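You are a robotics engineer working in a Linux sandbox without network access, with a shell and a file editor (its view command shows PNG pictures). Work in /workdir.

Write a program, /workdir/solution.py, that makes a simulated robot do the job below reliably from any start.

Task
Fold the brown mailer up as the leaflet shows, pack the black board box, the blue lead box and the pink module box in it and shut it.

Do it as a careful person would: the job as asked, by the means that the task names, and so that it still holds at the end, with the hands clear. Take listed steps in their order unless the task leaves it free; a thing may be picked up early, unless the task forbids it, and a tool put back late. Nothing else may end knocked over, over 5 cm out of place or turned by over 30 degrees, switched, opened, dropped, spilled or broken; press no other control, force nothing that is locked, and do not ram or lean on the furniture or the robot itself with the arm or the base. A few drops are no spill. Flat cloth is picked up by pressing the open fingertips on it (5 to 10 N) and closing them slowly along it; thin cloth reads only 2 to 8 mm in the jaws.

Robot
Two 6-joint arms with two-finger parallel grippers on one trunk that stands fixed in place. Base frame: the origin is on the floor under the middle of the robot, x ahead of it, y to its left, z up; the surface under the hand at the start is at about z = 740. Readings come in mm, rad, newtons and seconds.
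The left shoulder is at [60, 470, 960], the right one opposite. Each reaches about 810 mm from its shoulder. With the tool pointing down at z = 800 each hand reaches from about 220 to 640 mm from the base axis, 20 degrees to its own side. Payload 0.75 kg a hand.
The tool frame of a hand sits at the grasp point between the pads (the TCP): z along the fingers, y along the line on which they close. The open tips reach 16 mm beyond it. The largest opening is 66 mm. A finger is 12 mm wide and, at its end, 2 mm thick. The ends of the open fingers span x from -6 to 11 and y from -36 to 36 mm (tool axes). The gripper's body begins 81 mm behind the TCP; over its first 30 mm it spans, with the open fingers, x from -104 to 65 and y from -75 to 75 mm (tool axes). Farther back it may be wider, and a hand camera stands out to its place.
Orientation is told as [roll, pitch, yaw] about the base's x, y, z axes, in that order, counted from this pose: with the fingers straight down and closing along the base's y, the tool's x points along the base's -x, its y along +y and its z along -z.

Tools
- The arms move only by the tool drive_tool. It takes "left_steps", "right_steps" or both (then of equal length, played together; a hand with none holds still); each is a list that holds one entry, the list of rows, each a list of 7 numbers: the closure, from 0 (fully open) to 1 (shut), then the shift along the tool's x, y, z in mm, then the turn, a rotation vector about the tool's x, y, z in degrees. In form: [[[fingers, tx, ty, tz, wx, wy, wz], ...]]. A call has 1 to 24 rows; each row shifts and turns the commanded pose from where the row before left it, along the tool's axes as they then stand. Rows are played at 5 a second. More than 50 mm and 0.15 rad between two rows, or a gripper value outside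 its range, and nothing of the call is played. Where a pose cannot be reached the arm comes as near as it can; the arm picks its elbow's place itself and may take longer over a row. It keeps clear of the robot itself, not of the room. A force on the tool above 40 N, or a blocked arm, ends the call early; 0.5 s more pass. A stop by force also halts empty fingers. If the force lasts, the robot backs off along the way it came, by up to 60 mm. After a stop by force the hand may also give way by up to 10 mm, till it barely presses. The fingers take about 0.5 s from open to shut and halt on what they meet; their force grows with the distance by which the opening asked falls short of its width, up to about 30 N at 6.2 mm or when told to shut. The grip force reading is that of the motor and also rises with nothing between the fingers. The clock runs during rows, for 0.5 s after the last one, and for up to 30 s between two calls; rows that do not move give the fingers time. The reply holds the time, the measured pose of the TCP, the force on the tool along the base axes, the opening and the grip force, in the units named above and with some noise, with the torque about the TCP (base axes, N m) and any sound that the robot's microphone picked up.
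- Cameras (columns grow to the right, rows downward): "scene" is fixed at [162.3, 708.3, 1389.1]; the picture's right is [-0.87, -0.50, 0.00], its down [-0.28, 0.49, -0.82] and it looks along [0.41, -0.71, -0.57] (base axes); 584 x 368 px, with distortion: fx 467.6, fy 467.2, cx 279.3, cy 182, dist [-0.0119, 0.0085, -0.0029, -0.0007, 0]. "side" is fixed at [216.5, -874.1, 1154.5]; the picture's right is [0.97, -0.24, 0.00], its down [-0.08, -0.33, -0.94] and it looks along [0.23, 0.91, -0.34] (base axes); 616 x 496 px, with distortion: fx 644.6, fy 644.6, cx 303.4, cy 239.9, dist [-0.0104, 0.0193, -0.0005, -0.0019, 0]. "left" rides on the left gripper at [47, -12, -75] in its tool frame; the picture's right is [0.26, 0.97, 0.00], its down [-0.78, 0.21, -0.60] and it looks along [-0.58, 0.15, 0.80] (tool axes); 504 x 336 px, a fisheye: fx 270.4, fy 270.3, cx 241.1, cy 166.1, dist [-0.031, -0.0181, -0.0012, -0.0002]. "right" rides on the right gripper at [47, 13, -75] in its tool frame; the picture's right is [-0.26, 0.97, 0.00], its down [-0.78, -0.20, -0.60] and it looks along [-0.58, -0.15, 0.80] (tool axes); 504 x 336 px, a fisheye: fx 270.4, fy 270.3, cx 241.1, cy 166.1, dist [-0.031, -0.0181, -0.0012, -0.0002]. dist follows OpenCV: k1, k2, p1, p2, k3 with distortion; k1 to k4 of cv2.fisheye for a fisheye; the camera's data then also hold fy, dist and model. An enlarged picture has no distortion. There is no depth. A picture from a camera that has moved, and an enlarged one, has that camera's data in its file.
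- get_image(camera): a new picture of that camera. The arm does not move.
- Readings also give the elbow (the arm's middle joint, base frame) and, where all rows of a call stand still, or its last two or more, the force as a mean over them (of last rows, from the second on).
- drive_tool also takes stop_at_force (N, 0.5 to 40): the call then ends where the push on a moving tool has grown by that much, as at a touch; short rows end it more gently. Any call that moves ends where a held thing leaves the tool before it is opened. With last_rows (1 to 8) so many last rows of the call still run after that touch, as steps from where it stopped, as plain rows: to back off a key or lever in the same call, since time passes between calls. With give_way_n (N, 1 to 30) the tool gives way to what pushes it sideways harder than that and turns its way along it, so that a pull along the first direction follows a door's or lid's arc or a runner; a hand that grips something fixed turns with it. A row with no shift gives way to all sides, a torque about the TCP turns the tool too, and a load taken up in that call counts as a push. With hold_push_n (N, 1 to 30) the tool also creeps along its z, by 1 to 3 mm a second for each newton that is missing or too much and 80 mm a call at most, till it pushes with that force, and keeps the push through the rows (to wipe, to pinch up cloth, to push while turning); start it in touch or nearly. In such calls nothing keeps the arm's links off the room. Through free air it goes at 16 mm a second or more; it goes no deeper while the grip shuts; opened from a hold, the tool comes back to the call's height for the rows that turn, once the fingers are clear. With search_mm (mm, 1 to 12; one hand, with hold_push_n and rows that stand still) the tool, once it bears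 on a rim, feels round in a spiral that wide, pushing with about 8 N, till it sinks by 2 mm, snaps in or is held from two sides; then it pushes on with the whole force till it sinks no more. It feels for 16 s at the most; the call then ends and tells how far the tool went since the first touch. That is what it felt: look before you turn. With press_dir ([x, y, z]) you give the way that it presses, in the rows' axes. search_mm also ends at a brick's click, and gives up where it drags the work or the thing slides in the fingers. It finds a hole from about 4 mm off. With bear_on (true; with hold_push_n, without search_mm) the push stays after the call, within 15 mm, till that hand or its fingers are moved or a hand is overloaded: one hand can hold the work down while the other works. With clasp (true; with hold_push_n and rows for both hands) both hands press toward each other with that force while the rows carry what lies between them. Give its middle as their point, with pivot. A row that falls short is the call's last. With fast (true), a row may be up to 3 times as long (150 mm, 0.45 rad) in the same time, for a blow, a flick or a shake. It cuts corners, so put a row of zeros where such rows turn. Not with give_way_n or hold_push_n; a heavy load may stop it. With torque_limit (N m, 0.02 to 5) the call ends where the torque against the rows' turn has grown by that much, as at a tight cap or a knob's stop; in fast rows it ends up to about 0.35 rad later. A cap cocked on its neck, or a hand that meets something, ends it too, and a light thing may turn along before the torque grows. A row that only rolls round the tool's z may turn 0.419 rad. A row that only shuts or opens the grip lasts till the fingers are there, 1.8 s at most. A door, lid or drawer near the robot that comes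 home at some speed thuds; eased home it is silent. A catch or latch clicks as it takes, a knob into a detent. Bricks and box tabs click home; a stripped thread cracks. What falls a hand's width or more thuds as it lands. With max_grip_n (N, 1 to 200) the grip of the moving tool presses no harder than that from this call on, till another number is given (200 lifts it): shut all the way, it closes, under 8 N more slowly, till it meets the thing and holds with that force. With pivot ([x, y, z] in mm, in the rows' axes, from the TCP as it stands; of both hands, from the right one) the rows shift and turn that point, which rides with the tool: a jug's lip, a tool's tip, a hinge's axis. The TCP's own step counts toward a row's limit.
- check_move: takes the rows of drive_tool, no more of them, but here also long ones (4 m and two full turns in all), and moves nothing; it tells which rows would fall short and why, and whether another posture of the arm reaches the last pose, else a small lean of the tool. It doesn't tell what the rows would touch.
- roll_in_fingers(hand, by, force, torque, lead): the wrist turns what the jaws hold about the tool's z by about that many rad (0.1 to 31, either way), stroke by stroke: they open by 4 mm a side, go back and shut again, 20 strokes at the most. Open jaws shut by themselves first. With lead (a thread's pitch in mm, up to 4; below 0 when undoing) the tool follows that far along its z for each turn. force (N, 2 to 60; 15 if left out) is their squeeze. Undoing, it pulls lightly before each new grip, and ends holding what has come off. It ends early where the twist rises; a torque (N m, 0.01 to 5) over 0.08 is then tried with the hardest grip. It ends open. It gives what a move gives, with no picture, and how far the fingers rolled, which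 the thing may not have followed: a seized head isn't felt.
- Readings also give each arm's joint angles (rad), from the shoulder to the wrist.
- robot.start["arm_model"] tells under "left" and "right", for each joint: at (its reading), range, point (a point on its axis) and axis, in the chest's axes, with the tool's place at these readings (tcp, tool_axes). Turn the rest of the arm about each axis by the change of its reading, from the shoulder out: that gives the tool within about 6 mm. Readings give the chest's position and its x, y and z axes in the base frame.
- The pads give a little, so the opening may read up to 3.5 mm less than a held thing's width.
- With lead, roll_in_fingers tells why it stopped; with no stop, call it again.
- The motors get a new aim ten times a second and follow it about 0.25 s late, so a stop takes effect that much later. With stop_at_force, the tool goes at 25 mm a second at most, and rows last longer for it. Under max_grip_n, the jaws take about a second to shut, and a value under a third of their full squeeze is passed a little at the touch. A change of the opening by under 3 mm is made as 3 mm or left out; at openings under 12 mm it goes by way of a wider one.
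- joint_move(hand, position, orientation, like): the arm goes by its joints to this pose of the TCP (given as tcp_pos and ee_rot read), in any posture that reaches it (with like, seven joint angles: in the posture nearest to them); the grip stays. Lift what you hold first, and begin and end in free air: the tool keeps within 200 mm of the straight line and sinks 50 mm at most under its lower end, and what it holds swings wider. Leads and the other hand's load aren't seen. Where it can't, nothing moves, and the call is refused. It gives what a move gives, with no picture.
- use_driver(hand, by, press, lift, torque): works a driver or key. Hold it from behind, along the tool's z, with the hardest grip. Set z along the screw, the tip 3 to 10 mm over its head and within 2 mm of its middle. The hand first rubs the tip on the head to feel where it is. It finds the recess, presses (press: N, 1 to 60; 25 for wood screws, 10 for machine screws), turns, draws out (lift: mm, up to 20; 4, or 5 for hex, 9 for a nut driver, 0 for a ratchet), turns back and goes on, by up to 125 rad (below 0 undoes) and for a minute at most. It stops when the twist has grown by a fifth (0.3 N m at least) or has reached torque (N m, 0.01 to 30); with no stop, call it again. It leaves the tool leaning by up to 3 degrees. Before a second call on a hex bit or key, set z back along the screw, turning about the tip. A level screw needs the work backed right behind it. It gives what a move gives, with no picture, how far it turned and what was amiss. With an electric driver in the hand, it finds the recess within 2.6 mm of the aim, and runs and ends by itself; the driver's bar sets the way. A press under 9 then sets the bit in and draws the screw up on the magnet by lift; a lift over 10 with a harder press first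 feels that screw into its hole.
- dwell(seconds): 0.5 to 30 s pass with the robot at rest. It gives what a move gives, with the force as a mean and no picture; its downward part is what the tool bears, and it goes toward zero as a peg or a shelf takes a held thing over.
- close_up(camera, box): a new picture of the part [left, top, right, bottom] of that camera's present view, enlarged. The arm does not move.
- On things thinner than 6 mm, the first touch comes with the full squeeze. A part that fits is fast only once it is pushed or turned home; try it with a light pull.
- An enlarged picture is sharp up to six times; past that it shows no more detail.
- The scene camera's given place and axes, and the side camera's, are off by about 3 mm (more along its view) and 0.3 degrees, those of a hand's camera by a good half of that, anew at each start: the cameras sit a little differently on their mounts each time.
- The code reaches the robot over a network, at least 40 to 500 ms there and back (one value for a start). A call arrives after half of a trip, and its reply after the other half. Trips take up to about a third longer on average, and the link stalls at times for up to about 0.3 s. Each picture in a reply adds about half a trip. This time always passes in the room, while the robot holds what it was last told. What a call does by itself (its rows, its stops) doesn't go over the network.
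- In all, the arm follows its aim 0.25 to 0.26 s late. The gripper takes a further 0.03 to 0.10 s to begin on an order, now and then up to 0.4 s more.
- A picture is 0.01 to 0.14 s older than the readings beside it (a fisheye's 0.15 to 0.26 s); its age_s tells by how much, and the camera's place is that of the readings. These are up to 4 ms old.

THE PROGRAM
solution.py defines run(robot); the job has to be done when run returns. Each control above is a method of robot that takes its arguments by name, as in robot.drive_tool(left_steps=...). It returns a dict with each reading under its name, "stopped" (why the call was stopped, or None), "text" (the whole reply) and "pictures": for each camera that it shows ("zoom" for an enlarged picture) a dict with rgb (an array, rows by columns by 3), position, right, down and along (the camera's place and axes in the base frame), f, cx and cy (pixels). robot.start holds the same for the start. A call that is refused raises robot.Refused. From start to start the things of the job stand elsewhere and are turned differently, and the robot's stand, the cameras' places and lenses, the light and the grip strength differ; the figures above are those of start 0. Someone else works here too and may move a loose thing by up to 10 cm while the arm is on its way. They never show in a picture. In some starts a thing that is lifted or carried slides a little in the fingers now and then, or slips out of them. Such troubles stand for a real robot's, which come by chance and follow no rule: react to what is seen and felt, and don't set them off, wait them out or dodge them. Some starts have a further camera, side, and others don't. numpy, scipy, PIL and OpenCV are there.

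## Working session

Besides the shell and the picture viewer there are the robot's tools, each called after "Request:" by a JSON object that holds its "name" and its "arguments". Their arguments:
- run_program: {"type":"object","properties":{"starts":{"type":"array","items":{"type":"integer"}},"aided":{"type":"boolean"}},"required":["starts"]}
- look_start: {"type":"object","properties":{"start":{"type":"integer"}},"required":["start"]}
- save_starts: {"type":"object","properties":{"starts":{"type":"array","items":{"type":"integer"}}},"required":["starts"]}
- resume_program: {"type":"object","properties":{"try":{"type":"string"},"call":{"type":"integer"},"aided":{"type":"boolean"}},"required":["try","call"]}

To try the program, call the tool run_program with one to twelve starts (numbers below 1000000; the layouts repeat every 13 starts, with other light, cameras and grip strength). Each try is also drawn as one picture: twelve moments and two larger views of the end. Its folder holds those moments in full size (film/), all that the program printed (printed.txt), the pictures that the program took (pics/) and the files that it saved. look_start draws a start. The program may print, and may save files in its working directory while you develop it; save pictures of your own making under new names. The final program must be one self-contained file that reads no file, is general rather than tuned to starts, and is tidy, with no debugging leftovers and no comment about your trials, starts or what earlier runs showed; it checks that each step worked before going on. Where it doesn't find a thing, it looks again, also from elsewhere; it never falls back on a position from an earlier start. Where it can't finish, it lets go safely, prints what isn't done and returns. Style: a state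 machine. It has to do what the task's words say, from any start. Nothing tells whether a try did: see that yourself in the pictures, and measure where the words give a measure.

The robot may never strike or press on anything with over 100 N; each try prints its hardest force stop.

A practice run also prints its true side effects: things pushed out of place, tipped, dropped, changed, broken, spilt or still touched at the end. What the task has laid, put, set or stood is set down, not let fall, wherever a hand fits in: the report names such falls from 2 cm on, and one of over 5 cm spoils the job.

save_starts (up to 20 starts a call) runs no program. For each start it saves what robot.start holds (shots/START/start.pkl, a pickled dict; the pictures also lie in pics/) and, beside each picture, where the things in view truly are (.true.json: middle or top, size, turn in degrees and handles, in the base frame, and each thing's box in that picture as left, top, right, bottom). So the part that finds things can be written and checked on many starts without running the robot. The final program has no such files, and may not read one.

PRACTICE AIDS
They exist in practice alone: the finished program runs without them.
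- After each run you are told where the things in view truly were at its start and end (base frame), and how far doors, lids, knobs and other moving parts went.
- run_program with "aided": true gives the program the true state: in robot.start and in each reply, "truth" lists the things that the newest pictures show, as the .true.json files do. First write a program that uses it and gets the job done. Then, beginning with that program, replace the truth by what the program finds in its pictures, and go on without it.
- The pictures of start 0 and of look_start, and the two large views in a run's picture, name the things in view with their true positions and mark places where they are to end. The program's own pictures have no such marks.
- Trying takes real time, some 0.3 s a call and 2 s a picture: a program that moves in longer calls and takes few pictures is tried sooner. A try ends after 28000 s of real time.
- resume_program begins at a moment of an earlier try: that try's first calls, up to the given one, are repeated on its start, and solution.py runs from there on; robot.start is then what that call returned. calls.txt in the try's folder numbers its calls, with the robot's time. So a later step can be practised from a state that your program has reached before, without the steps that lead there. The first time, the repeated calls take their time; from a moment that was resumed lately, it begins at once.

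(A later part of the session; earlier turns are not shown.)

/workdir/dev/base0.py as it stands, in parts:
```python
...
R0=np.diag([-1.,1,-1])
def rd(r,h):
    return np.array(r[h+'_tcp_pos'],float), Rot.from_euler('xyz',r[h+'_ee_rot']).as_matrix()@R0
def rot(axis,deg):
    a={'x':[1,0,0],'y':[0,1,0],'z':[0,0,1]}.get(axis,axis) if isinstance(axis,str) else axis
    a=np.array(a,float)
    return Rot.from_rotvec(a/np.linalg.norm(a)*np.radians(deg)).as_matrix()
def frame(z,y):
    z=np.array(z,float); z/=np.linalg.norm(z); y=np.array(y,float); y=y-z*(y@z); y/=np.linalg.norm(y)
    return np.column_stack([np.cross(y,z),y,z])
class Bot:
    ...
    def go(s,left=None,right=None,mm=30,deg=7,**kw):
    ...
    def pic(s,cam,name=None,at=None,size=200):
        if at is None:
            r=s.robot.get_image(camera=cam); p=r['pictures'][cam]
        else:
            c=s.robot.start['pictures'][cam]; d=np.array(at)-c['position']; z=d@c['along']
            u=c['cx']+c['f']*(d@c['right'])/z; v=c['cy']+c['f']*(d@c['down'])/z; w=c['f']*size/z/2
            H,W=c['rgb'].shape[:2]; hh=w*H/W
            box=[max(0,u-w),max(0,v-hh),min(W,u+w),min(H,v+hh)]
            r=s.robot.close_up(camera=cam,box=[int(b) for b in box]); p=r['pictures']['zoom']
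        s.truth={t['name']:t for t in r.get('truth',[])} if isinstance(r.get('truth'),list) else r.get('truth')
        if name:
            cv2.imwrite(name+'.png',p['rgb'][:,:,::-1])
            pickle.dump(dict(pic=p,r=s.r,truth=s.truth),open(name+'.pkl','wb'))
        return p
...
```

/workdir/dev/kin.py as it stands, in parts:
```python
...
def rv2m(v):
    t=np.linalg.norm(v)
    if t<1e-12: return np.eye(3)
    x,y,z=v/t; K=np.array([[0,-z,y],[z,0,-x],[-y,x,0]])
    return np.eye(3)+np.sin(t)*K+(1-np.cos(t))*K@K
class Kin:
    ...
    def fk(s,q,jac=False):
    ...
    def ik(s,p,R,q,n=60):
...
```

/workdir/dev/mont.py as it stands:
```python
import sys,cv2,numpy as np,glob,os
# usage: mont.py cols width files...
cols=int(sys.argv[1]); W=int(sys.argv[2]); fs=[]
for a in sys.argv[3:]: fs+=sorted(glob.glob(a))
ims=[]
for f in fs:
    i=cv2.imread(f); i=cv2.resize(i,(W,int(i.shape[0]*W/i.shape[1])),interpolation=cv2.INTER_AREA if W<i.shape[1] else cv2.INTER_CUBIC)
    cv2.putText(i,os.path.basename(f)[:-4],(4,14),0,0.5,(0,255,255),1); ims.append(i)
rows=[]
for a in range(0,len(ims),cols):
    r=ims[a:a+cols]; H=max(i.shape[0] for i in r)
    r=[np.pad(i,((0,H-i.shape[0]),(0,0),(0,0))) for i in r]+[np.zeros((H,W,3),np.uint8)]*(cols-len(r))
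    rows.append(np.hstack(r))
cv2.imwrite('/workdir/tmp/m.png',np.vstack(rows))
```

```bash
cd /workdir; cat > tmp/fitK.py <<'E'
import sys; sys.path.insert(0,'dev')
from kin import *; from base0 import *
np.set_printoptions(precision=3)
for run in ['runs/007_start0','runs/007_start4']:
  D=pickle.load(open(run+'/log.pkl','rb'))
  for h in ('left','right'):
    K=Kin(D,h); E=[];T=[];FE=[];DQ=[]
    prev=None
    for n,L in enumerate([l for l in D['log'] if l['h']==h]):
        r=L['r']; q=np.array(r[h+'_joint angles'])[K.IDX]
        p,R,J=K.fk(q,True); pr,Rr=rd(r,h)
        FE.append(np.r_[pr-p,np.degrees(Rot.from_matrix(Rr@R.T).as_rotvec())])
        qc,e=K.ik(*L['cmd'],q); qr,e=K.ik(pr,Rr,q)
        F=np.array(r.get(h+'_mean force',r[h+'_ft_force']))
        tau=J.T@np.r_[F/1000,r[h+'_ft_torque']]
        E.append(qc-qr); T.append(tau); DQ.append(q-qr)
    E=np.array(E);T=np.array(T)
    print(run,h,'fk-read mean',np.mean(FE,0),'sd',np.std(FE,0))
    print('  q-qr sd',np.std(DQ,0))
    for j in range(6):
        a=np.polyfit(E[:,j],T[:,j],1); print('  j',j,'K,off',a,'res',np.std(T[:,j]-np.polyval(a,E[:,j])).round(3),'E pct',np.degrees(np.percentile(E[:,j],[0,10,50,90,100])))
E
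python3 tmp/fitK.py; python3 dev/mont.py 4 400 'runs/007_start0/c0[0-3]*.png' 'runs/007_start4/c1[4-7]*.png'
```

```text
runs/007_start0 left fk-read mean [ 0.012  0.018 -0.025 -0.001 -0.011 -0.003] sd [0.284 0.219 0.377 0.043 0.054 0.058]
  q-qr sd [0.001 0.001 0.001 0.001 0.001 0.001]
  j 0 K,off [-14.755  -0.016] res 0.43 E pct [-0.518 -0.38  -0.153  0.27   0.393]
  j 1 K,off [9.096 0.369] res 0.463 E pct [-1.551 -1.001 -0.404  0.456  0.649]
  j 2 K,off [-64.579   0.277] res 0.873 E pct [-0.987 -0.654  0.134  0.559  1.379]
  j 3 K,off [ 3.675 -0.018] res 0.098 E pct [-0.358 -0.147  0.242  0.569  0.942]
  j 4 K,off [-15.001   0.091] res 0.81 E pct [-1.097 -0.488 -0.069  0.235  0.564]
  j 5 K,off [-2.889 -0.002] res 0.027 E pct [-1.098 -0.658 -0.289  0.121  0.47 ]
runs/007_start0 right fk-read mean [-0.069 -0.044 -0.076 -0.005  0.023 -0.001] sd [0.293 0.246 0.395 0.047 0.055 0.073]
  q-qr sd [0.001 0.001 0.001 0.001 0.001 0.001]
  j 0 K,off [-26.17   0.03] res 0.337 E pct [-0.572 -0.461  0.013  0.28   0.386]
  j 1 K,off [4.793 0.281] res 0.385 E pct [-3.175 -1.331 -0.273  0.239  0.387]
  j 2 K,off [-16.531   0.577] res 0.967 E pct [-0.598 -0.268  0.128  0.855  5.091]
  j 3 K,off [-0.79  -0.039] res 0.129 E pct [-0.272 -0.009  0.336  0.584  1.106]
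  j 4 K,off [1.808 0.27 ] res 0.777 E pct [-2.673 -0.79  -0.24   0.031  0.307]
  j 5 K,off [-2.143 -0.005] res 0.026 E pct [-1.021 -0.586 -0.186  0.209  0.334]
runs/007_start4 left fk-read mean [ 0.064  0.025 -0.094  0.005  0.004  0.02 ] sd [0.371 0.258 0.387 0.049 0.06  0.064]
  q-qr sd [0.001 0.001 0.001 0.001 0.001 0.001]
  j 0 K,off [-13.739  -0.101] res 0.457 E pct [-0.361 -0.307  0.169  0.328  0.449]
  j 1 K,off [-9.17   0.163] res 0.548 E pct [-2.058 -1.322 -0.315  0.34   0.552]
  j 2 K,off [-58.698   0.36 ] res 0.72 E pct [-0.811 -0.582  0.217  0.985  1.872]
  j 3 K,off [0.827 0.011] res 0.136 E pct [-0.817 -0.266  0.125  0.732  1.567]
  j 4 K,off [-5.49  -0.022] res 0.709 E pct [-0.976 -0.709 -0.176  0.284  0.34 ]
  j 5 K,off [-1.526 -0.007] res 0.035 E pct [-1.363 -0.976 -0.261  0.423  1.469]
runs/007_start4 right fk-read mean [ 0.094 -0.014 -0.026  0.013 -0.005 -0.007] sd [0.273 0.245 0.303 0.051 0.067 0.056]
  q-qr sd [0.001 0.001 0.001 0.001 0.001 0.001]
  j 0 K,off [-7.726  0.016] res 0.299 E pct [-0.542 -0.368  0.125  0.473  0.591]
  j 1 K,off [-12.057   0.027] res 0.279 E pct [-1.513 -0.997 -0.307  0.332  0.488]
  j 2 K,off [-72.943   0.275] res 0.568 E pct [-0.706 -0.516  0.161  0.651  1.329]
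  j 3 K,off [ 0.841 -0.003] res 0.129 E pct [-0.399  0.028  0.273  0.485  0.564]
  j 4 K,off [-4.762 -0.016] res 0.561 E pct [-0.9   -0.522 -0.043  0.191  0.307]
  j 5 K,off [-3.289 -0.   ] res 0.027 E pct [-0.614 -0.233  0.174  0.45   0.947]
```

View /workdir/tmp/m.png

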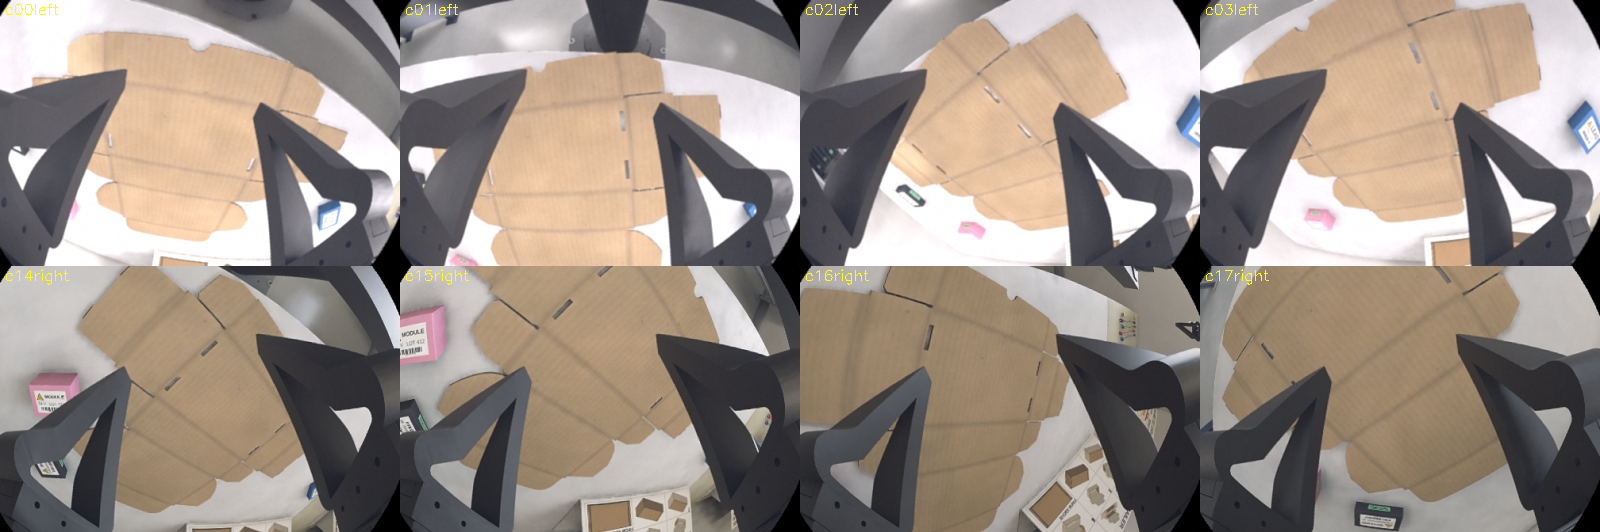

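```bash
cd /workdir; cat > dev/blank.py <<'E'
import numpy as np, cv2
from scipy.spatial.transform import Rotation as Rot
def project(cam,X):
    d=X-cam['position']; x=d@cam['right']; y=d@cam['down']; z=d@cam['along']
    k=cam.get('dist')
    if cam.get('model')=='fisheye':
        r=np.hypot(x,y)+1e-9; t=np.arctan2(r,z); t2=t*t
        s=t*(1+t2*(k[0]+t2*(k[1]+t2*(k[2]+t2*k[3]))))/r
        a,b=x*s,y*s; bad=t>1.25
    else:
        bad=z<1; z=np.maximum(z,1); a,b=x/z,y/z
        if k is not None:
            r2=a*a+b*b; f=1+r2*(k[0]+r2*(k[1]+r2*k[4]))
            a,b=a*f+2*k[2]*a*b+k[3]*(r2+2*a*a),b*f+k[2]*(r2+2*b*b)+2*k[3]*a*b
    uv=np.stack([cam['cx']+cam['f']*a,cam['cy']+cam.get('fy',cam['f'])*b],-1)
    uv[bad]=-1e4
    return uv
HALF=[(-104,0),(-107,7.4),(-114.5,10.5),(-114.5,100.5),(-112.5,100.5),(-111,128),(-97,153),(-64,153),(-59.5,149),(-57.5,149),(-57.5,163),(-54,163),(-51.5,225),
 (-40,225),(-38,228),(-21,228),(-19,225),(19,225),(21,228),(38,228),(40,225),(51.5,225),(54,163),(57.5,163),(57.5,149),(59.5,149),(64,153),(97,153),(111,128),(112.5,100.5),(114.5,100.5),(116,95),
 (122,108),(132,120),(146,132),(162,141),(201,141),(218,93.5),(225.5,93.5),(225.5,88.5),(255,88.5),(263,87),(270.5,82),(275.5,75),(277,66),(277,0)]
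OUT=np.array(HALF+[(u,-v) for u,v in HALF[-2:0:-1]],float)
def sample(poly,step=5):
    P=[];N=[]
    for a,b in zip(poly,np.roll(poly,-1,0)):
        L=np.linalg.norm(b-a)
        if L<8: continue
        n=max(1,int((L-4)//step)); t=(b-a)/L
        for s in (np.arange(n)+.5)/n*(L-4)+2: P.append(a+t*s); N.append([-t[1],t[0]])
    return np.array(P),np.array(N)
def brown(rgb):
    f=rgb.astype('f4')+4; return (f[...,0]-f[...,2])/(f.sum(-1))
def moved(cam,x,about):
    R=Rot.from_rotvec(x[3:]).as_matrix(); c=dict(cam)
    c['position']=about+R@(cam['position']-about)+x[:3]
    for k in('right','down','along'): c[k]=R@cam[k]
    return c
def fitcam(cam,c,th,about,dbg=None):
    P,N=sample(OUT); M=Rot.from_euler('z',th).as_matrix()
    X=np.c_[P,np.full(len(P),1.4)]@M.T+c; Nw=np.c_[N,np.zeros(len(P))]@M.T
    B=cv2.GaussianBlur(brown(cam['rgb']),(0,0),0.7); G=cam['rgb'].astype('f4').mean(-1)
    x=np.zeros(6)
    for rng in (30,20,12,6,4,3,3):
        cm=moved(cam,x,about); uv=project(cm,X); T=project(cm,X+np.cross([0,0,1],Nw))-uv
        n=np.c_[T[:,1],-T[:,0]]; n/=np.linalg.norm(n,axis=1)[:,None]+1e-9
        n*=np.sign(((project(cm,X+Nw)-uv)*n).sum(1))[:,None]
        s=np.arange(-rng-3,rng+3.01,0.5); Q=(uv[:,None]+n[:,None]*s[:,None]).astype('f4')
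        b=cv2.remap(B,Q[...,0],Q[...,1],1,borderValue=np.nan); g=cv2.remap(G,Q[...,0],Q[...,1],1,borderValue=np.nan)
        sc=np.nan_to_num((b[:,:-12]+b[:,2:-10]+b[:,4:-8]-b[:,8:-4]-b[:,10:-2]-b[:,12:])/3*(g[:,12:]>g[:,:-12]*0.95))
        ge=np.nan_to_num(g[:,7:-5]-g[:,5:-7])
        if rng<5: sc2=(sc>0.04)*ge
        else: sc2=sc
        i=sc2.argmax(1); ok=(sc[np.arange(len(i)),i]>0.05)&(sc2.max(1)>0); d=s[6:-6][i]
        tgt=uv+n*d[:,None]
        for it in range(6):
            f=lambda x:((project(moved(cam,x,about),X[ok])-tgt[ok])*n[ok]).sum(1)
            r=f(x); J=np.stack([(f(x+e)-r)/e.max() for e in np.diag([.1,.1,.1,1e-3,1e-3,1e-3])],1)
            w=1/(1+(r/max(0.6,rng/5))**2); pr=np.diag([1/10]*3+[1/.08]*3)**2*max(1,rng)
            x=x-np.linalg.solve(J.T@(J*w[:,None])+pr,J.T@(w*r)+pr@x)
    if dbg:
        im=cv2.resize(cam['rgb'][:,:,::-1],None,fx=2,fy=2)
        for p in project(cam,X): cv2.circle(im,(int(p[0]*2+1),int(p[1]*2+1)),1,(255,0,0),-1)
        for p,o in zip(project(moved(cam,x,about),X),ok): cv2.circle(im,(int(p[0]*2+1),int(p[1]*2+1)),1,(0,200,0) if o else (0,0,255),-1)
        cv2.imwrite(dbg,im)
    return x,(np.abs(r)<1).sum(),np.median(np.abs(r))
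E
cat > tmp/cal.py <<'E'
import sys,glob; sys.path.insert(0,'dev')
from kin import *; from base0 import *; from blank import *
for run,c,th in [('runs/007_start0',[376,-58,740.],12),('runs/007_start4',[398,-119,740.],-21)]:
  D=pickle.load(open(run+'/log.pkl','rb'))
  for f in sorted(glob.glob(run+'/c*.pkl')):
    h='left' if 'left' in f else 'right'; K=Kin(D,h)
    d=pickle.load(open(f,'rb')); p,R=rd(d['r'],h); cam=d['pic']
    pc=cam['position']
    x,n,m=fitcam(cam,np.array(c),np.radians(th),p+R[:,2]*16,dbg='tmp/'+f[5:8]+f[14]+f[-12:-4].replace('/','')+'.png')
    q=np.array(d['r'][h+'_joint angles'])[K.IDX]; _,_,J=K.fk(q,True)
    dq=np.linalg.solve(J,np.r_[x[:3]-np.cross(x[3:],R[:,2]*16),x[3:]])
    print(f[14:-4],n,round(m,2),'dp',x[:3],'dr',np.degrees(x[3:]),'dq',np.degrees(dq),'q',q,'mv',np.linalg.norm(R.T@(pc-p)-[47,-12 if h=='left' else 13,-75]).round(1))
K=Kin(pickle.load(open('shots/3/start.pkl','rb')),'left')
R=rot('z',1)@frame([0,-0.3,-1],[0,1,0]); q,e=K.ik(np.array([321.5,47.5,753.1]),R,K.q0); _,_,J=K.fk(q,True); J[:3]/=1000
dq=np.linalg.solve(J,np.r_[[.0089,-.0083,.0248],np.radians([-2.1,-1,.7])]); np.set_printoptions(precision=3)
print(dq,J[:3].T@[-4.7,8.1,23.7],J[:3].T@[-4.7,8.1,23.7]/dq)
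E
python3 tmp/cal.py | awk 'NR<=24 || NR%2==0 || NR>48'
```

```text
0/c00left 177 0.07 dp [-0.3  5.2 -1.2] dr [-0.7  3.4  3.2] dq [-1.3 -1.   2.1  3.3 -0.5  1.7] q [ 1.2  0.9  0.7 -0.   1.4  1.3] mv 0.7
0/c01left 90 0.15 dp [-0.2  1.5  6.1] dr [-0.9  3.1  2.9] dq [-1.3 -0.6  1.1  3.3  0.1  1.4] q [0.9 0.9 0.8 0.5 1.7 0.6] mv 0.8
0/c02left 135 0.08 dp [0.8 2.4 2.2] dr [-1.4  3.2  4.9] dq [-1.6 -0.4  0.6  3.7  0.3  1.4] q [ 0.9  0.3  1.9  0.3  0.8 -0.2] mv 0.6
0/c03left 145 0.01 dp [-0.8  4.1  0. ] dr [-1.2  3.3  4.3] dq [-1.4 -0.4  0.7  3.5  0.3  1.6] q [1.  0.5 1.4 0.  1.1 0.5] mv 0.5
0/c04left 111 0.06 dp [5.8 0.3 9.6] dr [-1.4  3.3  3.6] dq [-1.4 -0.4  0.6  3.3  0.4  1.6] q [0.7 0.5 1.5 0.9 1.3 0.5] mv 0.9
0/c05left 145 0.03 dp [-2.   3.   0.7] dr [-1.3  3.2  4. ] dq [-1.3 -0.3  0.4  3.4  0.6  1.7] q [1.  0.6 1.3 0.  1.2 0.5] mv 0.3
0/c06left 131 0.05 dp [-1.7  3.3 -0.1] dr [-1.2  3.1  4.2] dq [-1.4 -0.3  0.6  3.5  0.3  1.9] q [1.  0.7 1.1 0.  1.3 0.1] mv 1.1
0/c07left 104 0.01 dp [ 7.  11.8 -4.3] dr [-1.1  3.1  5.2] dq [-1.4 -0.3  0.9  2.7  0.3  2.5] q [ 1.2  0.5  1.7 -0.7  0.4  2.3] mv 0.9
0/c08left 156 0.07 dp [4.1 0.4 7.3] dr [-1.9  3.3  4. ] dq [-1.5 -0.2  0.2  3.5  0.7  1.6] q [0.7 0.6 1.4 0.6 1.1 0.2] mv 0.8
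0/c09left 122 0.11 dp [5.9 4.6 2.4] dr [-1.4  3.8  4.5] dq [-1.4 -0.3  0.3  3.   0.6  2.2] q [0.9 0.4 1.8 0.6 0.5 1.1] mv 0.8
0/c10left 125 0.04 dp [0.4 4.1 1.7] dr [-1.8  3.2  4. ] dq [-1.5 -0.6  0.9  3.6  0.1  1.4] q [0.9 0.8 1.1 0.1 1.1 1. ] mv 0.5
0/c11left 153 0.02 dp [-0.2  2.9  5.2] dr [-1.7  3.2  2.9] dq [-1.6 -0.8  1.4  3.6  0.   1.2] q [0.8 0.8 0.9 0.3 1.6 0.8] mv 0.7
0/c12right 143 0.09 dp [ 0.  -0.2 -0.4] dr [ 0.6 -0.2  1.5] dq [-0.   0.2 -0.2  0.   0.3 -1.6] q [ 0.5  0.6  1.4  0.5  1.4 -0.5] mv 1.0
0/c13right 119 0.07 dp [-1.  -1.4 -0.4] dr [ 0.5 -0.6  1.7] dq [-0.1 -2.1  4.3  0.1 -2.2 -2.7] q [0.8 1.1 0.4 0.4 1.5 1.7] mv 0.5
0/c14right 143 0.06 dp [-0.3  0.2  0.2] dr [ 0.  -0.   1.5] dq [ 0.   0.1 -0.3  0.   0.4 -1.5] q [0.8 0.5 1.4 0.2 1.2 0.4] mv 0.8
0/c15right 120 0.04 dp [-0.7  0.5  0.1] dr [ 0.6 -0.7  1.4] dq [ 0.1  0.1 -0.1 -0.   0.2 -1.5] q [ 0.4  0.7  1.4  0.7  1.4 -0.5] mv 0.9
0/c16right 160 0.01 dp [ 0.1 -0.2  0.2] dr [ 0.4 -0.   1.6] dq [-0.1  0.1 -0.1  0.1  0.2 -1.7] q [0.8 0.4 1.5 0.3 1.3 0.9] mv 0.5
0/c17right 157 0.04 dp [1.2 0.1 0.1] dr [0.1 0.  1.6] dq [-0.2  0.2 -0.3  0.3  0.3 -2. ] q [1.  0.3 1.8 0.1 0.9 0.4] mv 0.3
0/c18right 117 0.09 dp [-0.  -0.3 -0.5] dr [ 0.3 -0.1  1.7] dq [-0.1  0.   0.1  0.3 -0.  -2. ] q [0.8 0.5 1.6 0.2 1.  0.2] mv 0.7
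0/c19right 129 0.04 dp [-1.  -0.3 -0.5] dr [ 0.2 -0.8  1.5] dq [ 0.  -0.1  0.3  0.  -0.1 -1.8] q [0.6 0.6 1.2 0.5 1.2 1.2] mv 0.3
0/c20right 122 0.03 dp [-0.8 -1.1  0.3] dr [ 0.1 -0.1  1.7] dq [-0.1 -0.4  0.7  0.2 -0.4 -1.8] q [1.  0.6 1.2 0.  1.2 1.3] mv 0.5
0/c21right 87 0.01 dp [-0.4 -0.7 -0.9] dr [ 0.2 -0.6  1.7] dq [-0.2 -0.   0.3  0.7 -0.1 -2.6] q [0.8 0.6 1.6 0.5 0.7 0.9] mv 0.7
0/c22right 132 0.05 dp [ 0.9 -0.2 -0.5] dr [0.1 0.1 1.6] dq [-0.2  0.1 -0.1  0.2  0.  -2. ] q [0.9 0.5 1.6 0.  1.1 0.4] mv 0.9
0/c23right 127 0.03 dp [-0.1 -1.6 -0.1] dr [-0.  -0.2  1.6] dq [-0.1 -0.4  0.8  0.1 -0.4 -1.7] q [1.  0.7 1.  0.  1.3 1.8] mv 0.4
4/c01left 175 0.07 dp [ 2.2 -0.4  3.3] dr [-1.3 -0.3  0.1] dq [-0.4 -0.5  0.5  0.9 -0.6 -1.1] q [ 0.6  0.8  1.1  0.7  1.4 -0.5] mv 0.8
4/c03left 185 0.26 dp [-1.8 -0.6  2.5] dr [-1.3  0.6 -0.5] dq [-0.3 -1.   1.4  1.3 -1.4 -1.1] q [ 1.2  0.7  1.1 -0.1  1.1  0.7] mv 1.4
4/c05left 191 0.04 dp [ 2.2 -0.7  2.6] dr [-1.2 -0.5  0.4] dq [-0.3 -0.4  0.6  1.  -0.7 -1.1] q [ 0.7  0.6  1.5  0.8  1.2 -0.2] mv 0.8
4/c07left 191 0.02 dp [4.1 0.7 3. ] dr [-1.3 -0.5  0.5] dq [-0.5 -0.3  0.6  2.  -0.4 -2.1] q [0.8 0.5 1.7 1.1 0.8 0.1] mv 0.8
4/c09left 133 0.46 dp [-3.1  0.5  2.6] dr [-1.3  0.1 -0.7] dq [-0.1 -2.2  4.4  1.4 -3.2 -1.1] q [ 1.   1.   0.7 -0.   0.8  1.7] mv 1.1
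4/c11left 171 0.04 dp [-4.3 -1.5  3.1] dr [-1.1  0.4 -0.6] dq [ 0.1 -0.9  1.4  1.  -1.4 -0.4] q [ 1.2  0.8  0.9 -0.3  0.8  2.3] mv 1.0
4/c13right 153 0.02 dp [10.3  3.  11. ] dr [ 5.8 -1.5 -1.8] dq [-2.4 -0.5  0.3  5.2  0.2 -4.8] q [ 0.2  0.3  1.9  0.7  1.3 -0.3] mv 1.1
4/c15right 124 0.06 dp [2.4 2.3 6. ] dr [ 4.3  1.2 -0.7] dq [-2.1 -0.4  0.2  5.1  0.3 -4.2] q [ 0.5  0.4  1.8  0.3  1.  -0.4] mv 0.6
4/c17right 114 0.02 dp [ 0.7 -1.3  4.7] dr [4.4 2.6 0.8] dq [-2.2 -0.7  1.   5.1 -0.3 -4.4] q [0.7 0.8 1.1 0.1 1.3 1.4] mv 0.8
4/c19right 124 0.1 dp [ 8.3 -2.9  9.6] dr [ 4.7 -1.4 -1.1] dq [-2.3 -0.9  1.5  5.9 -0.6 -6.1] q [0.4 0.4 1.8 0.8 0.9 0.2] mv 0.4
4/c21right 196 0.02 dp [4.4 1.7 8.7] dr [ 4.5  0.9 -0.2] dq [-2.3 -0.5  0.2  5.1  0.3 -4.6] q [0.6 0.2 1.8 0.4 1.1 0.7] mv 0.9
4/c23right 166 0.02 dp [-1.2  2.5  5. ] dr [4.2 2.8 0. ] dq [-2.2 -0.5  0.3  5.   0.1 -4.3] q [0.7 0.3 1.7 0.2 1.2 0.5] mv 0.9
[-0.007 -0.043 -0.015  0.002  0.018  0.008] [-0.132 -9.822 -2.423  0.245  0.818  0.   ] [ 18.551 226.627 159.446 129.335  45.2     0.031]
```

```bash
cd /workdir; cat dev/base0.py dev/kin.py > solution.py; cat >> solution.py <<'E'
def run(robot):
    b=Bot(robot); np.set_printoptions(precision=2)
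    Ks={h:Kin(robot.start,h) for h in('left','right')}
    for poses in ([([330,150,800],R0),([400,-200,800],rot('x',40)@R0)],[([480,60,860],rot('x',-30)@R0),([280,-250,900],R0)]):
        b.go(left=[poses[0]],right=[poses[1]])
        q0={h:Ks[h].ik(*b.cmd[h],Ks[h].q0)[0] for h in Ks}
        for a in [0,0,.3,.6,.9,1.2,1.5,1.8,1.8,1.5,1.2,.9,.6,.3,0,-.3,-.6,-3,-3,-3,3,3,3]:
            qc={h:q0[h]+np.radians(a)*np.array([1,-1,-1,1,1,1]) for h in Ks}
            b.go(**{h:[Ks[h].fk(qc[h])] for h in Ks},mm=49)
            print(f'{a:5}',*[np.degrees(np.array(b.r[h+'_joint angles'])[Kin.IDX]-qc[h])*[1,-1,-1,1,1,1] for h in Ks],file=open('fr.txt','a'))
E
```

```text
(no output)
```

Request:
{"name": "run_program", "arguments": {"starts": [0], "aided": true}}

```text
start 0: the program ran to its end; ended at 50 s after 48 calls; force stops 0; side effects: none; picture: runs/008_start0/film.png
truly, at the start (base frame, mm): brown mailer middle [376.0, -58.0, 741.0], turned -78.0 degrees; black board box middle [497.0, -342.0, 749.0], turned -174.0 degrees; brown mailer inside top [380.0, -57.0, 743.0], turned -78.0 degrees; blue lead box middle [441.0, 276.0, 750.0], turned 47.0 degrees; pink module box middle [647.0, -234.0, 757.0], turned -85.0 degrees; brown mailer right front ear middle [320.0, -198.0, 741.0], turned to -0.0 degrees (shut 90.0, open 0.0); brown mailer right wall top middle [410.0, -219.0, 741.0], turned to 0.0 degrees (shut 90.0, open 0.0); brown mailer right outer wall middle [404.0, -188.0, 741.0], turned to -0.0 degrees (shut 90.0, open 0.0); brown mailer right inner wall middle [417.0, -251.0, 741.0], turned to 0.0 degrees (shut 90.0, open 0.0); brown mailer right back ear middle [484.0, -163.0, 741.0], turned to 0.0 degrees (shut 90.0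, open 0.0); brown mailer left wall top middle [342.0, 103.0, 741.0], turned to 0.0 degrees (shut 90.0, open 0.0); brown mailer left inner wall middle [335.0, 134.0, 741.0], turned to 0.0 degrees (shut 90.0, open 0.0); brown mailer left outer wall middle [349.0, 71.0, 741.0], turned to -0.0 degrees (shut 90.0, open 0.0); brown mailer front wall middle [293.0, -76.0, 741.0], turned to 0.0 degrees (shut 90.0, open 0.0); brown mailer left front ear middle [268.0, 46.0, 741.0], turned to -0.0 degrees (shut 90.0, open 0.0); brown mailer left back ear middle [432.0, 81.0, 741.0], turned to 0.0 degrees (shut 90.0, open 0.0)
truly, at the end (base frame, mm): brown mailer middle [376.0, -59.0, 742.0], turned -78.0 degrees; black board box middle [497.0, -342.0, 749.0], turned -174.0 degrees; brown mailer inside top [380.0, -58.0, 743.0], turned -78.0 degrees; blue lead box middle [441.0, 276.0, 750.0], turned 47.0 degrees; pink module box middle [647.0, -234.0, 757.0], turned -85.0 degrees; brown mailer left back ear middle [433.0, 81.0, 742.0], turned to 0.0 degrees (shut 90.0, open 0.0); brown mailer back wall middle [460.0, -41.0, 742.0], turned to -0.0 degrees (shut 90.0, open 0.0); brown mailer left lid wing middle [519.0, 87.0, 742.0], turned to 0.0 degrees (shut 90.0, open 0.0); brown mailer lid middle [542.0, -24.0, 741.0], turned to 0.0 degrees (shut 90.0, open 0.0); brown mailer right front ear middle [320.0, -198.0, 742.0], turned to -0.0 degrees (shut 90.0, open 0.0); brown mailer left outer wall middle [349.0, 71.0, 742.0], turned to 0.0 degrees (shut 90.0, open 0.0); brown mailer left wall top middle [342.0, 102.0, 742.0], turned to -0.0 degrees (shut 90.0, open 0.0); brown mailer tuck flap middle [620.0, -7.0, 741.0], turned to -0.0 degrees (shut 90.0, open 0.0);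 brown mailer left inner wall middle [335.0, 133.0, 742.0], turned to -0.0 degrees (shut 90.0, open 0.0); brown mailer right outer wall middle [404.0, -189.0, 742.0], turned to 0.0 degrees (shut 90.0, open 0.0); brown mailer right wall top middle [410.0, -220.0, 742.0], turned to -0.2 degrees (shut 90.0, open 0.0)
truly, parts that move: brown mailer right front ear turns from 90 (shut) to 0 (open) degrees: -0 at the start, -0 to -0 on the way, -0 at the end; brown mailer right wall top turns from 90 (shut) to 0 (open) degrees: 0 at the start, -0.2 to 0 on the way, -0.2 at the end; brown mailer right outer wall turns from 90 (shut) to 0 (open) degrees: -0 at the start, -0 to -0 on the way, 0 at the end; brown mailer right inner wall turns from 90 (shut) to 0 (open) degrees: 0 at the start, 0 to 0.3 on the way, 0.2 at the end; brown mailer right back ear turns from 90 (shut) to 0 (open) degrees: 0 at the start, 0 to 0 on the way, 0 at the end; brown mailer left wall top turns from 90 (shut) to 0 (open) degrees: 0 at the start, 0 to 0 on the way, -0 at the end; brown mailer left inner wall turns from 90 (shut) to 0 (open) degrees: 0 at the start, 0 to 0 on the way, -0 at the end; brown mailer left outer wall turns from 90 (shut) to 0 (open) degrees: -0 at the start, -0 to -0 on the way, 0 at the end
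```

```bash
cd /workdir; R=$(ls -d runs/* | tail -1); cat $R/fr.txt | tr -s ' '
```

```text
 0 [ 0.24 0.68 0.28 -0.04 0.38 0.15] [ 0.49 0.25 0.71 -0.39 -0. 0.65]
 0 [ 0.24 0.68 0.22 -0.04 0.38 0.15] [ 0.49 0.25 0.71 -0.39 -0. 0.65]
 0.3 [-0.06 0.38 -0.08 -0.23 0.08 -0.15] [ 0.19 -0.05 0.41 0.23 -0.19 0.06]
 0.6 [-0.25 0.02 -0.38 -0.36 -0.17 0.07] [-0.11 -0.35 0.11 -0.07 -0.09 0.22]
 0.9 [-0.26 -0.28 -0.62 -0.43 -0.24 -0.18] [-0.18 -0.65 0.04 -0.26 0.01 0.03]
 1.2 [-0.33 -0.52 -0.17 -0.27 0.27 -0.48] [-0.19 -0.95 0.14 -0.56 0. 0.65]
 1.5 [-0.46 -0.82 -0.42 -0.17 0.08 -0.26] [-0.21 -0.97 0.36 -0.68 0.22 0.75]
 1.8 [-0.36 -0.72 -0.49 -0.07 -0.16 -0.45] [-0.28 -1.15 0.23 -0.7 0.2 0.45]
 1.8 [-0.36 -0.72 -0.49 -0.07 -0.16 -0.45] [-0.28 -1.15 0.23 -0.7 0.2 0.45]
 1.5 [-0.06 -0.31 -0.19 0.06 0.08 -0.15] [ 0.02 -0.74 0.53 -0.05 0.5 0.23]
 1.2 [ 0.24 -0.01 0.11 0.13 0.27 0.15] [ 0.32 -0.44 0.66 0.25 0.52 -0.1 ]
 0.9 [0.37 0.29 0.41 0.15 0.28 0.45] [ 0.39 -0.14 0.56 0.2 0.3 -0.08]
 0.6 [0.44 0.48 0.71 0.05 0.35 0.24] [0.41 0.16 0.51 0.04 0.2 0.16]
 0.3 [ 0.28 0.61 0.38 0.35 -0.04 0.02] [ 0.59 0.35 0.53 0.4 -0.02 0.12]
 0 [0.35 0.51 0.63 0.07 0.26 0.32] [ 0.49 0.42 0.54 0.01 0.23 -0.16]
 -0.3 [ 0.37 0.4 0.58 -0.14 0.28 0.22] [ 0.39 0.26 0.73 0.31 0.53 -0.09]
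 -0.6 [ 0.15 0.7 0.31 0.27 0.06 -0.05] [0.57 0.33 0.74 0.33 0.43 0.21]
 -3 [-0.03 0.81 0.47 0.44 0.34 -0.23] [1.08 1.01 1.65 0.44 1.28 1.24]
 -3 [-0.03 0.7 0.47 0.38 0.28 -0.23] [1.08 1.01 1.65 0.44 1.28 1.13]
 -3 [-0.03 0.7 0.47 0.38 0.28 -0.23] [1.08 1.01 1.65 0.44 1.22 1.13]
 3 [-0.12 -0.72 -0.31 -0.06 0.24 -0.27] [-0.1 -0.98 -0.17 -0.41 -0.37 -0.18]
 3 [-0.12 -0.72 -0.2 -0.06 0.36 -0.27] [-0.1 -0.86 -0.05 -0.29 -0.19 0.34]
 3 [-0.12 -0.72 -0.2 -0.06 0.36 -0.27] [-0.1 -0.86 0.06 -0.41 -0.08 0.45]
 0 [ 0.17 0.18 -0.2 0.04 0.22 0.37] [-0.3 -0.62 0.49 0.07 -0.37 -0.11]
 0 [ 0.17 0.18 -0.14 0.04 0.22 0.37] [-0.3 -0.62 0.49 0.07 -0.37 -0.11]
 0.3 [-0.24 -0.12 -0.21 0.26 0.09 0.07] [-0.31 -0.8 0.19 -0.23 0.01 -0.01]
 0.6 [-0.43 -0.48 -0.34 -0.04 0.2 -0.23] [-0.38 -0.53 -0.11 -0.12 -0.17 -0.2 ]
 0.9 [-0.44 -0.72 -0.41 0.17 0.12 -0.41] [-0.39 -0.54 -0.3 -0.02 -0.18 -0.21]
 1.2 [-0.34 -1.02 -0.31 0.05 -0. -0.02] [-0.41 -0.44 -0.48 -0.15 -0.26 -0.23]
 1.5 [-0.35 -1.32 -0.21 0.15 0.1 -0.21] [-0.36 -0.51 -0.38 -0.34 0.02 -0.24]
 1.8 [-0.25 -1.5 -0.11 -0.15 0.08 -0.05] [-0.26 -0.35 -0.39 -0.47 0. -0.2 ]
 1.8 [-0.14 -1.27 -0.11 -0.15 0.2 -0.05] [-0.26 -0.24 -0.39 -0.47 -0.05 -0.2 ]
 1.5 [ 0.16 -0.97 0.19 0.15 0.33 0.08] [ 0.04 0.06 -0.09 -0.17 0.02 0.1 ]
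 1.2 [ 0.23 -0.67 0.49 0.45 0.51 -0.02] [ 0.34 0.36 0.21 -0.04 0.03 0.4 ]
 0.9 [ 0.25 -0.37 0.56 0.63 0.41 0.16] [ 0.29 0.37 0.28 -0.25 -0.24 0.07]
 0.6 [ 0.38 -0.07 0.35 0.36 0.31 -0.11] [ 0.31 0.44 0.41 -0.07 -0.06 0.09]
 0.3 [ 0.04 0.23 0.36 0.66 0.38 -0.21] [ 0.32 0.57 0.19 -0.34 -0.16 0.1 ]
 0 [ 0.34 0.41 0.09 0.33 -0.06 -0.14] [ 0.22 0.47 0.32 -0.04 -0.14 -0.11]
 -0.3 [ 0.19 0.31 0.16 0.57 0.12 -0.3 ] [ 0.23 0.66 0.22 0.26 -0.25 -0.1 ]
 -0.6 [ 0.26 0.32 0.29 0.53 0.14 -0. ] [ 0.3 0.27 0.4 0.04 -0.06 0.08]
 -3 [-0.04 0.49 0.17 0.87 0.3 -0.35] [0.24 0.55 0.4 0.04 0.05 0.31]
 -3 [-0.04 0.49 0.05 0.87 0.3 -0.41] [0.24 0.55 0.4 0.04 0.05 0.31]
 -3 [-0.04 0.43 0.05 0.87 0.3 -0.41] [0.24 0.49 0.4 0.04 0.05 0.31]
 3 [-0.13 -1.61 -0.1 -0.26 0.03 -0.11] [-0.49 -0.24 -1.19 -0.12 -0.79 -0.71]
 3 [-0.13 -1.61 0.07 -0.26 0.2 -0.05] [-0.49 -0.24 -1.08 -0.12 -0.79 -0.71]
 3 [-0.13 -1.5 0.18 -0.26 0.2 -0.05] [-0.49 -0.24 -1.08 -0.12 -0.79 -0.71]
```

```bash
cd /workdir; cat > dev/lib1.py <<'E'
import numpy as np, cv2, pickle, time, json
from scipy.spatial.transform import Rotation as Rot
np.set_printoptions(precision=1,suppress=True,linewidth=160)
R0=np.diag([-1.,1,-1])
STIFF=np.array([43,265,227,10,37,10.4])
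def rot(axis,deg):
    a=np.array({'x':[1,0,0],'y':[0,1,0],'z':[0,0,1]}[axis] if isinstance(axis,str) else axis,float)
    return rv2m(a/np.linalg.norm(a)*np.radians(deg))
def ori(yaw=0,tilt=0,az=0):
    a=np.radians(az)
    return rot([np.sin(a),-np.cos(a),0],tilt)@rot('z',yaw)@R0
def rd(r,h):
    return np.array(r[h+'_tcp_pos'],float), Rot.from_euler('xyz',r[h+'_ee_rot']).as_matrix()@R0
class Arm:
    def __init__(s,start,h):
        s.h=h; s.k=Kin(start,h); s.off=np.zeros(6); s.q=s.k.q0.copy(); s.qc=s.q.copy(); s.cmd=rd(start,h)
        s.aim=s.q.copy(); s.g=0.; s.f=np.zeros(3); s.dirn=np.zeros(6); s.trim=np.zeros(6)
    def tip(s,q=None,y=0.):
        p,R=s.k.fk((s.q if q is None else q)+s.off); return p+R@[0,y,16],R
    def ff(s,q,f):
        p,R,J=s.k.fk(q+s.off,True); Jt=(J[:3]+np.cross(J[3:].T,R[:,2]*16).T)/1000
        reach=np.hypot(*(p-s.k.pt[1])[:2])
        up=np.radians([.3,.45,.35,.2,.15,.2]); dn=np.radians([.3,np.interp(reach,[330,600],[.5,1.3]),.4,.2,.15,.2])
        return Jt.T@f/STIFF+np.where(s.dirn>0,up,dn)*s.dirn
class Bot:
    def __init__(s,robot):
        s.robot=robot; s.r=robot.start; s.A={h:Arm(s.r,h) for h in('left','right')}
        s.c=np.array([0,0,740.]); s.M=np.eye(3); s.truth={}; s.film=0
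    def take(s,r):
        s.r=r
        for h,a in s.A.items(): a.q=np.array(r[h+'_joint angles'])[Kin.IDX]
    def plan(s,h,way,mm,deg):
        a=s.A[h]; p,R=a.tip(a.aim); q=a.aim.copy(); g=a.g; f=a.f; out=[]
        for w in way:
            Q=s.M@w['R'] if w.get('R') is not None else R
            y=w.get('y',0.); p=p+R[:,1]*y
            P=s.c+s.M@np.array(w['p'],float) if w.get('p') is not None else p+s.M@np.array(w.get('d',(0,0,0)),float)
            g2=w.get('g',g); F=s.M@np.array(w['f'],float) if 'f' in w else f
            rv=Rot.from_matrix(R.T@Q).as_rotvec()
            n=max(w.get('n',1),int(np.ceil(max(np.linalg.norm(P-p)/w.get('mm',mm),np.degrees(np.linalg.norm(rv))/deg))))
            for i in range(1,n+1):
                Ri=R@rv2m(rv*i/n); q,e=a.k.ik(p+(P-p)*i/n-Ri@[0,y,16],Ri,q+a.off); q=q-a.off
                if e>2 and i==n: print('   IK miss',h,round(e,1),q)
                out.append((q,g+(g2-g)*i/n if w.get('ramp') else g2,f+(F-f)*i/n))
            p,R,g,f=P-Q[:,1]*y,Q,g2,F
        return out
    def play(s,P,**kw):
        n=max(len(v) for v in P.values())
        for h in P: P[h]=P[h]+[P[h][-1]]*(n-len(P[h]))
        for i in range(0,n,24):
            args={}
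            for h in P:
                a=s.A[h]; rows=[]
                for q,g,f in P[h][i:i+24]:
                    d=q-a.aim; a.dirn=np.clip(a.dirn+d/np.radians(0.1),-1,1); a.aim,a.g,a.f=q,g,f
                    a.qc=q+a.ff(q,f)+a.trim; p,R=a.cmd; p2,R2=a.k.fk(a.qc)
                    t=R.T@(p2-p); rv=Rot.from_matrix(R.T@R2).as_rotvec()
                    k=min(1,49.5/(np.linalg.norm(t)+1e-9),0.149/(np.linalg.norm(rv)+1e-9)); t=t*k; rv=rv*k
                    rows.append([float(g),*t.tolist(),*np.degrees(rv).tolist()]); a.cmd=(p+R@t,R@rv2m(rv))
                args[h+'_steps']=[rows]
            s.take(s.robot.drive_tool(**args,**kw))
            extra=[l for l in s.r['text'].split('\n') if not l.startswith(('left_','right_','chest','time','left joints','right joints'))]
            if extra: print('   !',extra)
            if s.r['stopped']:
                for h in P:
                    a=s.A[h]; a.cmd=rd(s.r,h); a.aim=a.q.copy(); a.f=np.zeros(3)
                break
    def mv(s,left=None,right=None,mm=30,deg=6,**kw):
        P={}
        for h,w in(('left',left),('right',right)):
            if w: s.A[h].trim=np.zeros(6); P[h]=s.plan(h,[w] if isinstance(w,dict) else w,mm,deg)
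        s.play(P,**kw)
    def settle(s,*hs,n=3,tol=1.2):
        for i in range(n):
            P={}
            for h in hs:
                a=s.A[h]
                if np.linalg.norm(a.tip()[0]-a.tip(a.aim)[0])<tol: continue
                e=a.aim-a.q; big=np.abs(e)>np.radians([.1,.08,.1,.25,.2,.5])
                a.trim=np.where(big&(np.sign(e)==np.sign(a.dirn)),a.trim+e*.8,np.where(big,0,a.trim))
                a.dirn=np.where(big,np.sign(e),a.dirn); P[h]=[(a.aim,a.g,a.f)]
            if not P: break
            s.play(P)
    def tip(s,h,y=0.): return s.M.T@(s.A[h].tip(y=y)[0]-s.c)
    def say(s,h,tag='',y=0.):
        a=s.A[h]; print(' ',tag,h[0],s.tip(h,y),'e',s.M.T@(a.tip()[0]-a.tip(a.aim)[0]),'F',s.M.T@s.r[h+'_ft_force'],'gap',s.r[h+'_finger_gap'])
    def pic(s,cam,name=None,at=None,size=200):
        if at is None:
            r=s.robot.get_image(camera=cam); p=r['pictures'][cam]
        else:
            c=s.cams[cam]; d=s.c+s.M@np.array(at,float)-c['position']; z=d@c['along']
            u=c['cx']+c['f']*(d@c['right'])/z; v=c['cy']+c['f']*(d@c['down'])/z; w=c['f']*size/z/2
            H,W=c['rgb'].shape[:2]; hh=w*H/W
            r=s.robot.close_up(camera=cam,box=[int(b) for b in [max(0,u-w),max(0,v-hh),min(W,u+w),min(H,v+hh)]]); p=r['pictures']['zoom']
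        s.seen={t['name']:t for t in r.get('truth',[])}; s.truth.update(s.seen)
        if name:
            cv2.imwrite(name+'.png',p['rgb'][:,:,::-1])
            pickle.dump(dict(pic=p,r=s.r,truth=s.seen),open(name+'.pkl','wb'))
        return p
    def state(s,tag='',cam='side',at=(0,0,40),size=480,save=True,upd=True):
        if not hasattr(s,'cams'): s.cams=s.robot.start['pictures']; at=None; save=False
        s.pic(cam,f's{s.film:02d}' if save else None,at,size); s.film+=save
        T=s.seen; m=T.get('brown mailer')
        ab=lambda n:''.join(w[0] for w in n.split()[2:]).upper()
        print('T',s.film-1 if save else '',tag,(m['centre'],m['yaw']+90,m['tilt']) if m else None,' '.join(f"{ab(n)}={T[n]['now']:.0f}" for n in sorted(T) if 'now' in T[n] and abs(T[n]['now'])>.5))
        if m and upd: s.c=np.array([*m['centre'][:2],740.]); s.M=rot('z',m['yaw']+90)
def W(u,v,z,R=None,**k): return dict(p=(u,v,z),R=R,**k)
def D(u,v,z,R=None,**k): return dict(d=(u,v,z),R=R,**k)
def start0(robot):
    b=Bot(robot)
    b.A['left'].off=np.radians([-1.4,-0.4,0.7,3.4,0.3,1.6]); b.A['right'].off=np.radians([-0.1,0.05,-0.05,0.15,0.1,-1.7])
    b.state(); return b
E
cat dev/kin.py dev/lib1.py > solution.py; cat >> solution.py <<'E'
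def run(robot):
    b=start0(robot)
    b.mv(left=W(0,70,20,ori(0,20,-90),g=1),right=W(-8,-238,20,ori(0,35,90),g=1)); b.settle('left','right'); b.say('left');b.say('right')
    b.mv(left=[W(0,70,3,mm=6),D(0,0,0,f=(0,0,-15),n=2)],right=W(-8,-238,0,mm=6,f=(0,0,-2))); b.say('left');b.say('right')
    b.mv(right=W(-8,-225,0,mm=3,f=(0,5,-1))); b.say('right'); b.state(at=(0,-150,30),size=300)
    b.mv(right=W(-8,-222,15,mm=3,f=(0,4,0))); b.say('right'); b.state(at=(0,-150,30),size=300)
    b.mv(right=[D(0,0,0,f=(0,0,0)),W(-8,-230,12)]); b.say('right'); b.state(at=(0,-150,30),size=300)
    b.mv(right=[W(-8,-230,2),W(-8,-205,3,mm=5),W(-8,-185,25,mm=5)]); b.say('right'); b.state(at=(0,-150,30),size=300)
    b.mv(right=[W(-8,-215,8)]); b.state('rel',save=False)
    b.mv(right=[W(-8,-190,8),W(-8,-140,30,mm=5),W(-8,-110,45,mm=5)]); b.say('right'); b.state(at=(0,-150,30),size=300)
    b.mv(right=[W(-8,-190,10)]); b.state('rel',at=(0,-150,30),size=300)
    robot.dwell(seconds=20); b.state('20s',save=False)
    b.mv(right=[W(-8,-110,45,ori(0,50,90),mm=8),W(-8,-75,40,mm=5)]); b.say('right'); b.state(at=(0,-150,30),size=300)
    b.mv(right=[W(-8,-160,30)]); b.state('rel',save=False)
    robot.dwell(seconds=20); b.state('20s',at=(0,-150,30),size=300)
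E
cat > dev/last.sh <<'E'
#!/bin/bash
R=$(ls -d /workdir/runs/* | tail -1); echo $R
python3 /workdir/dev/mont.py ${1:-4} ${2:-420} "$R/${3:-s??}.png"
E
chmod +x dev/last.sh
```

```text
(no output)
```

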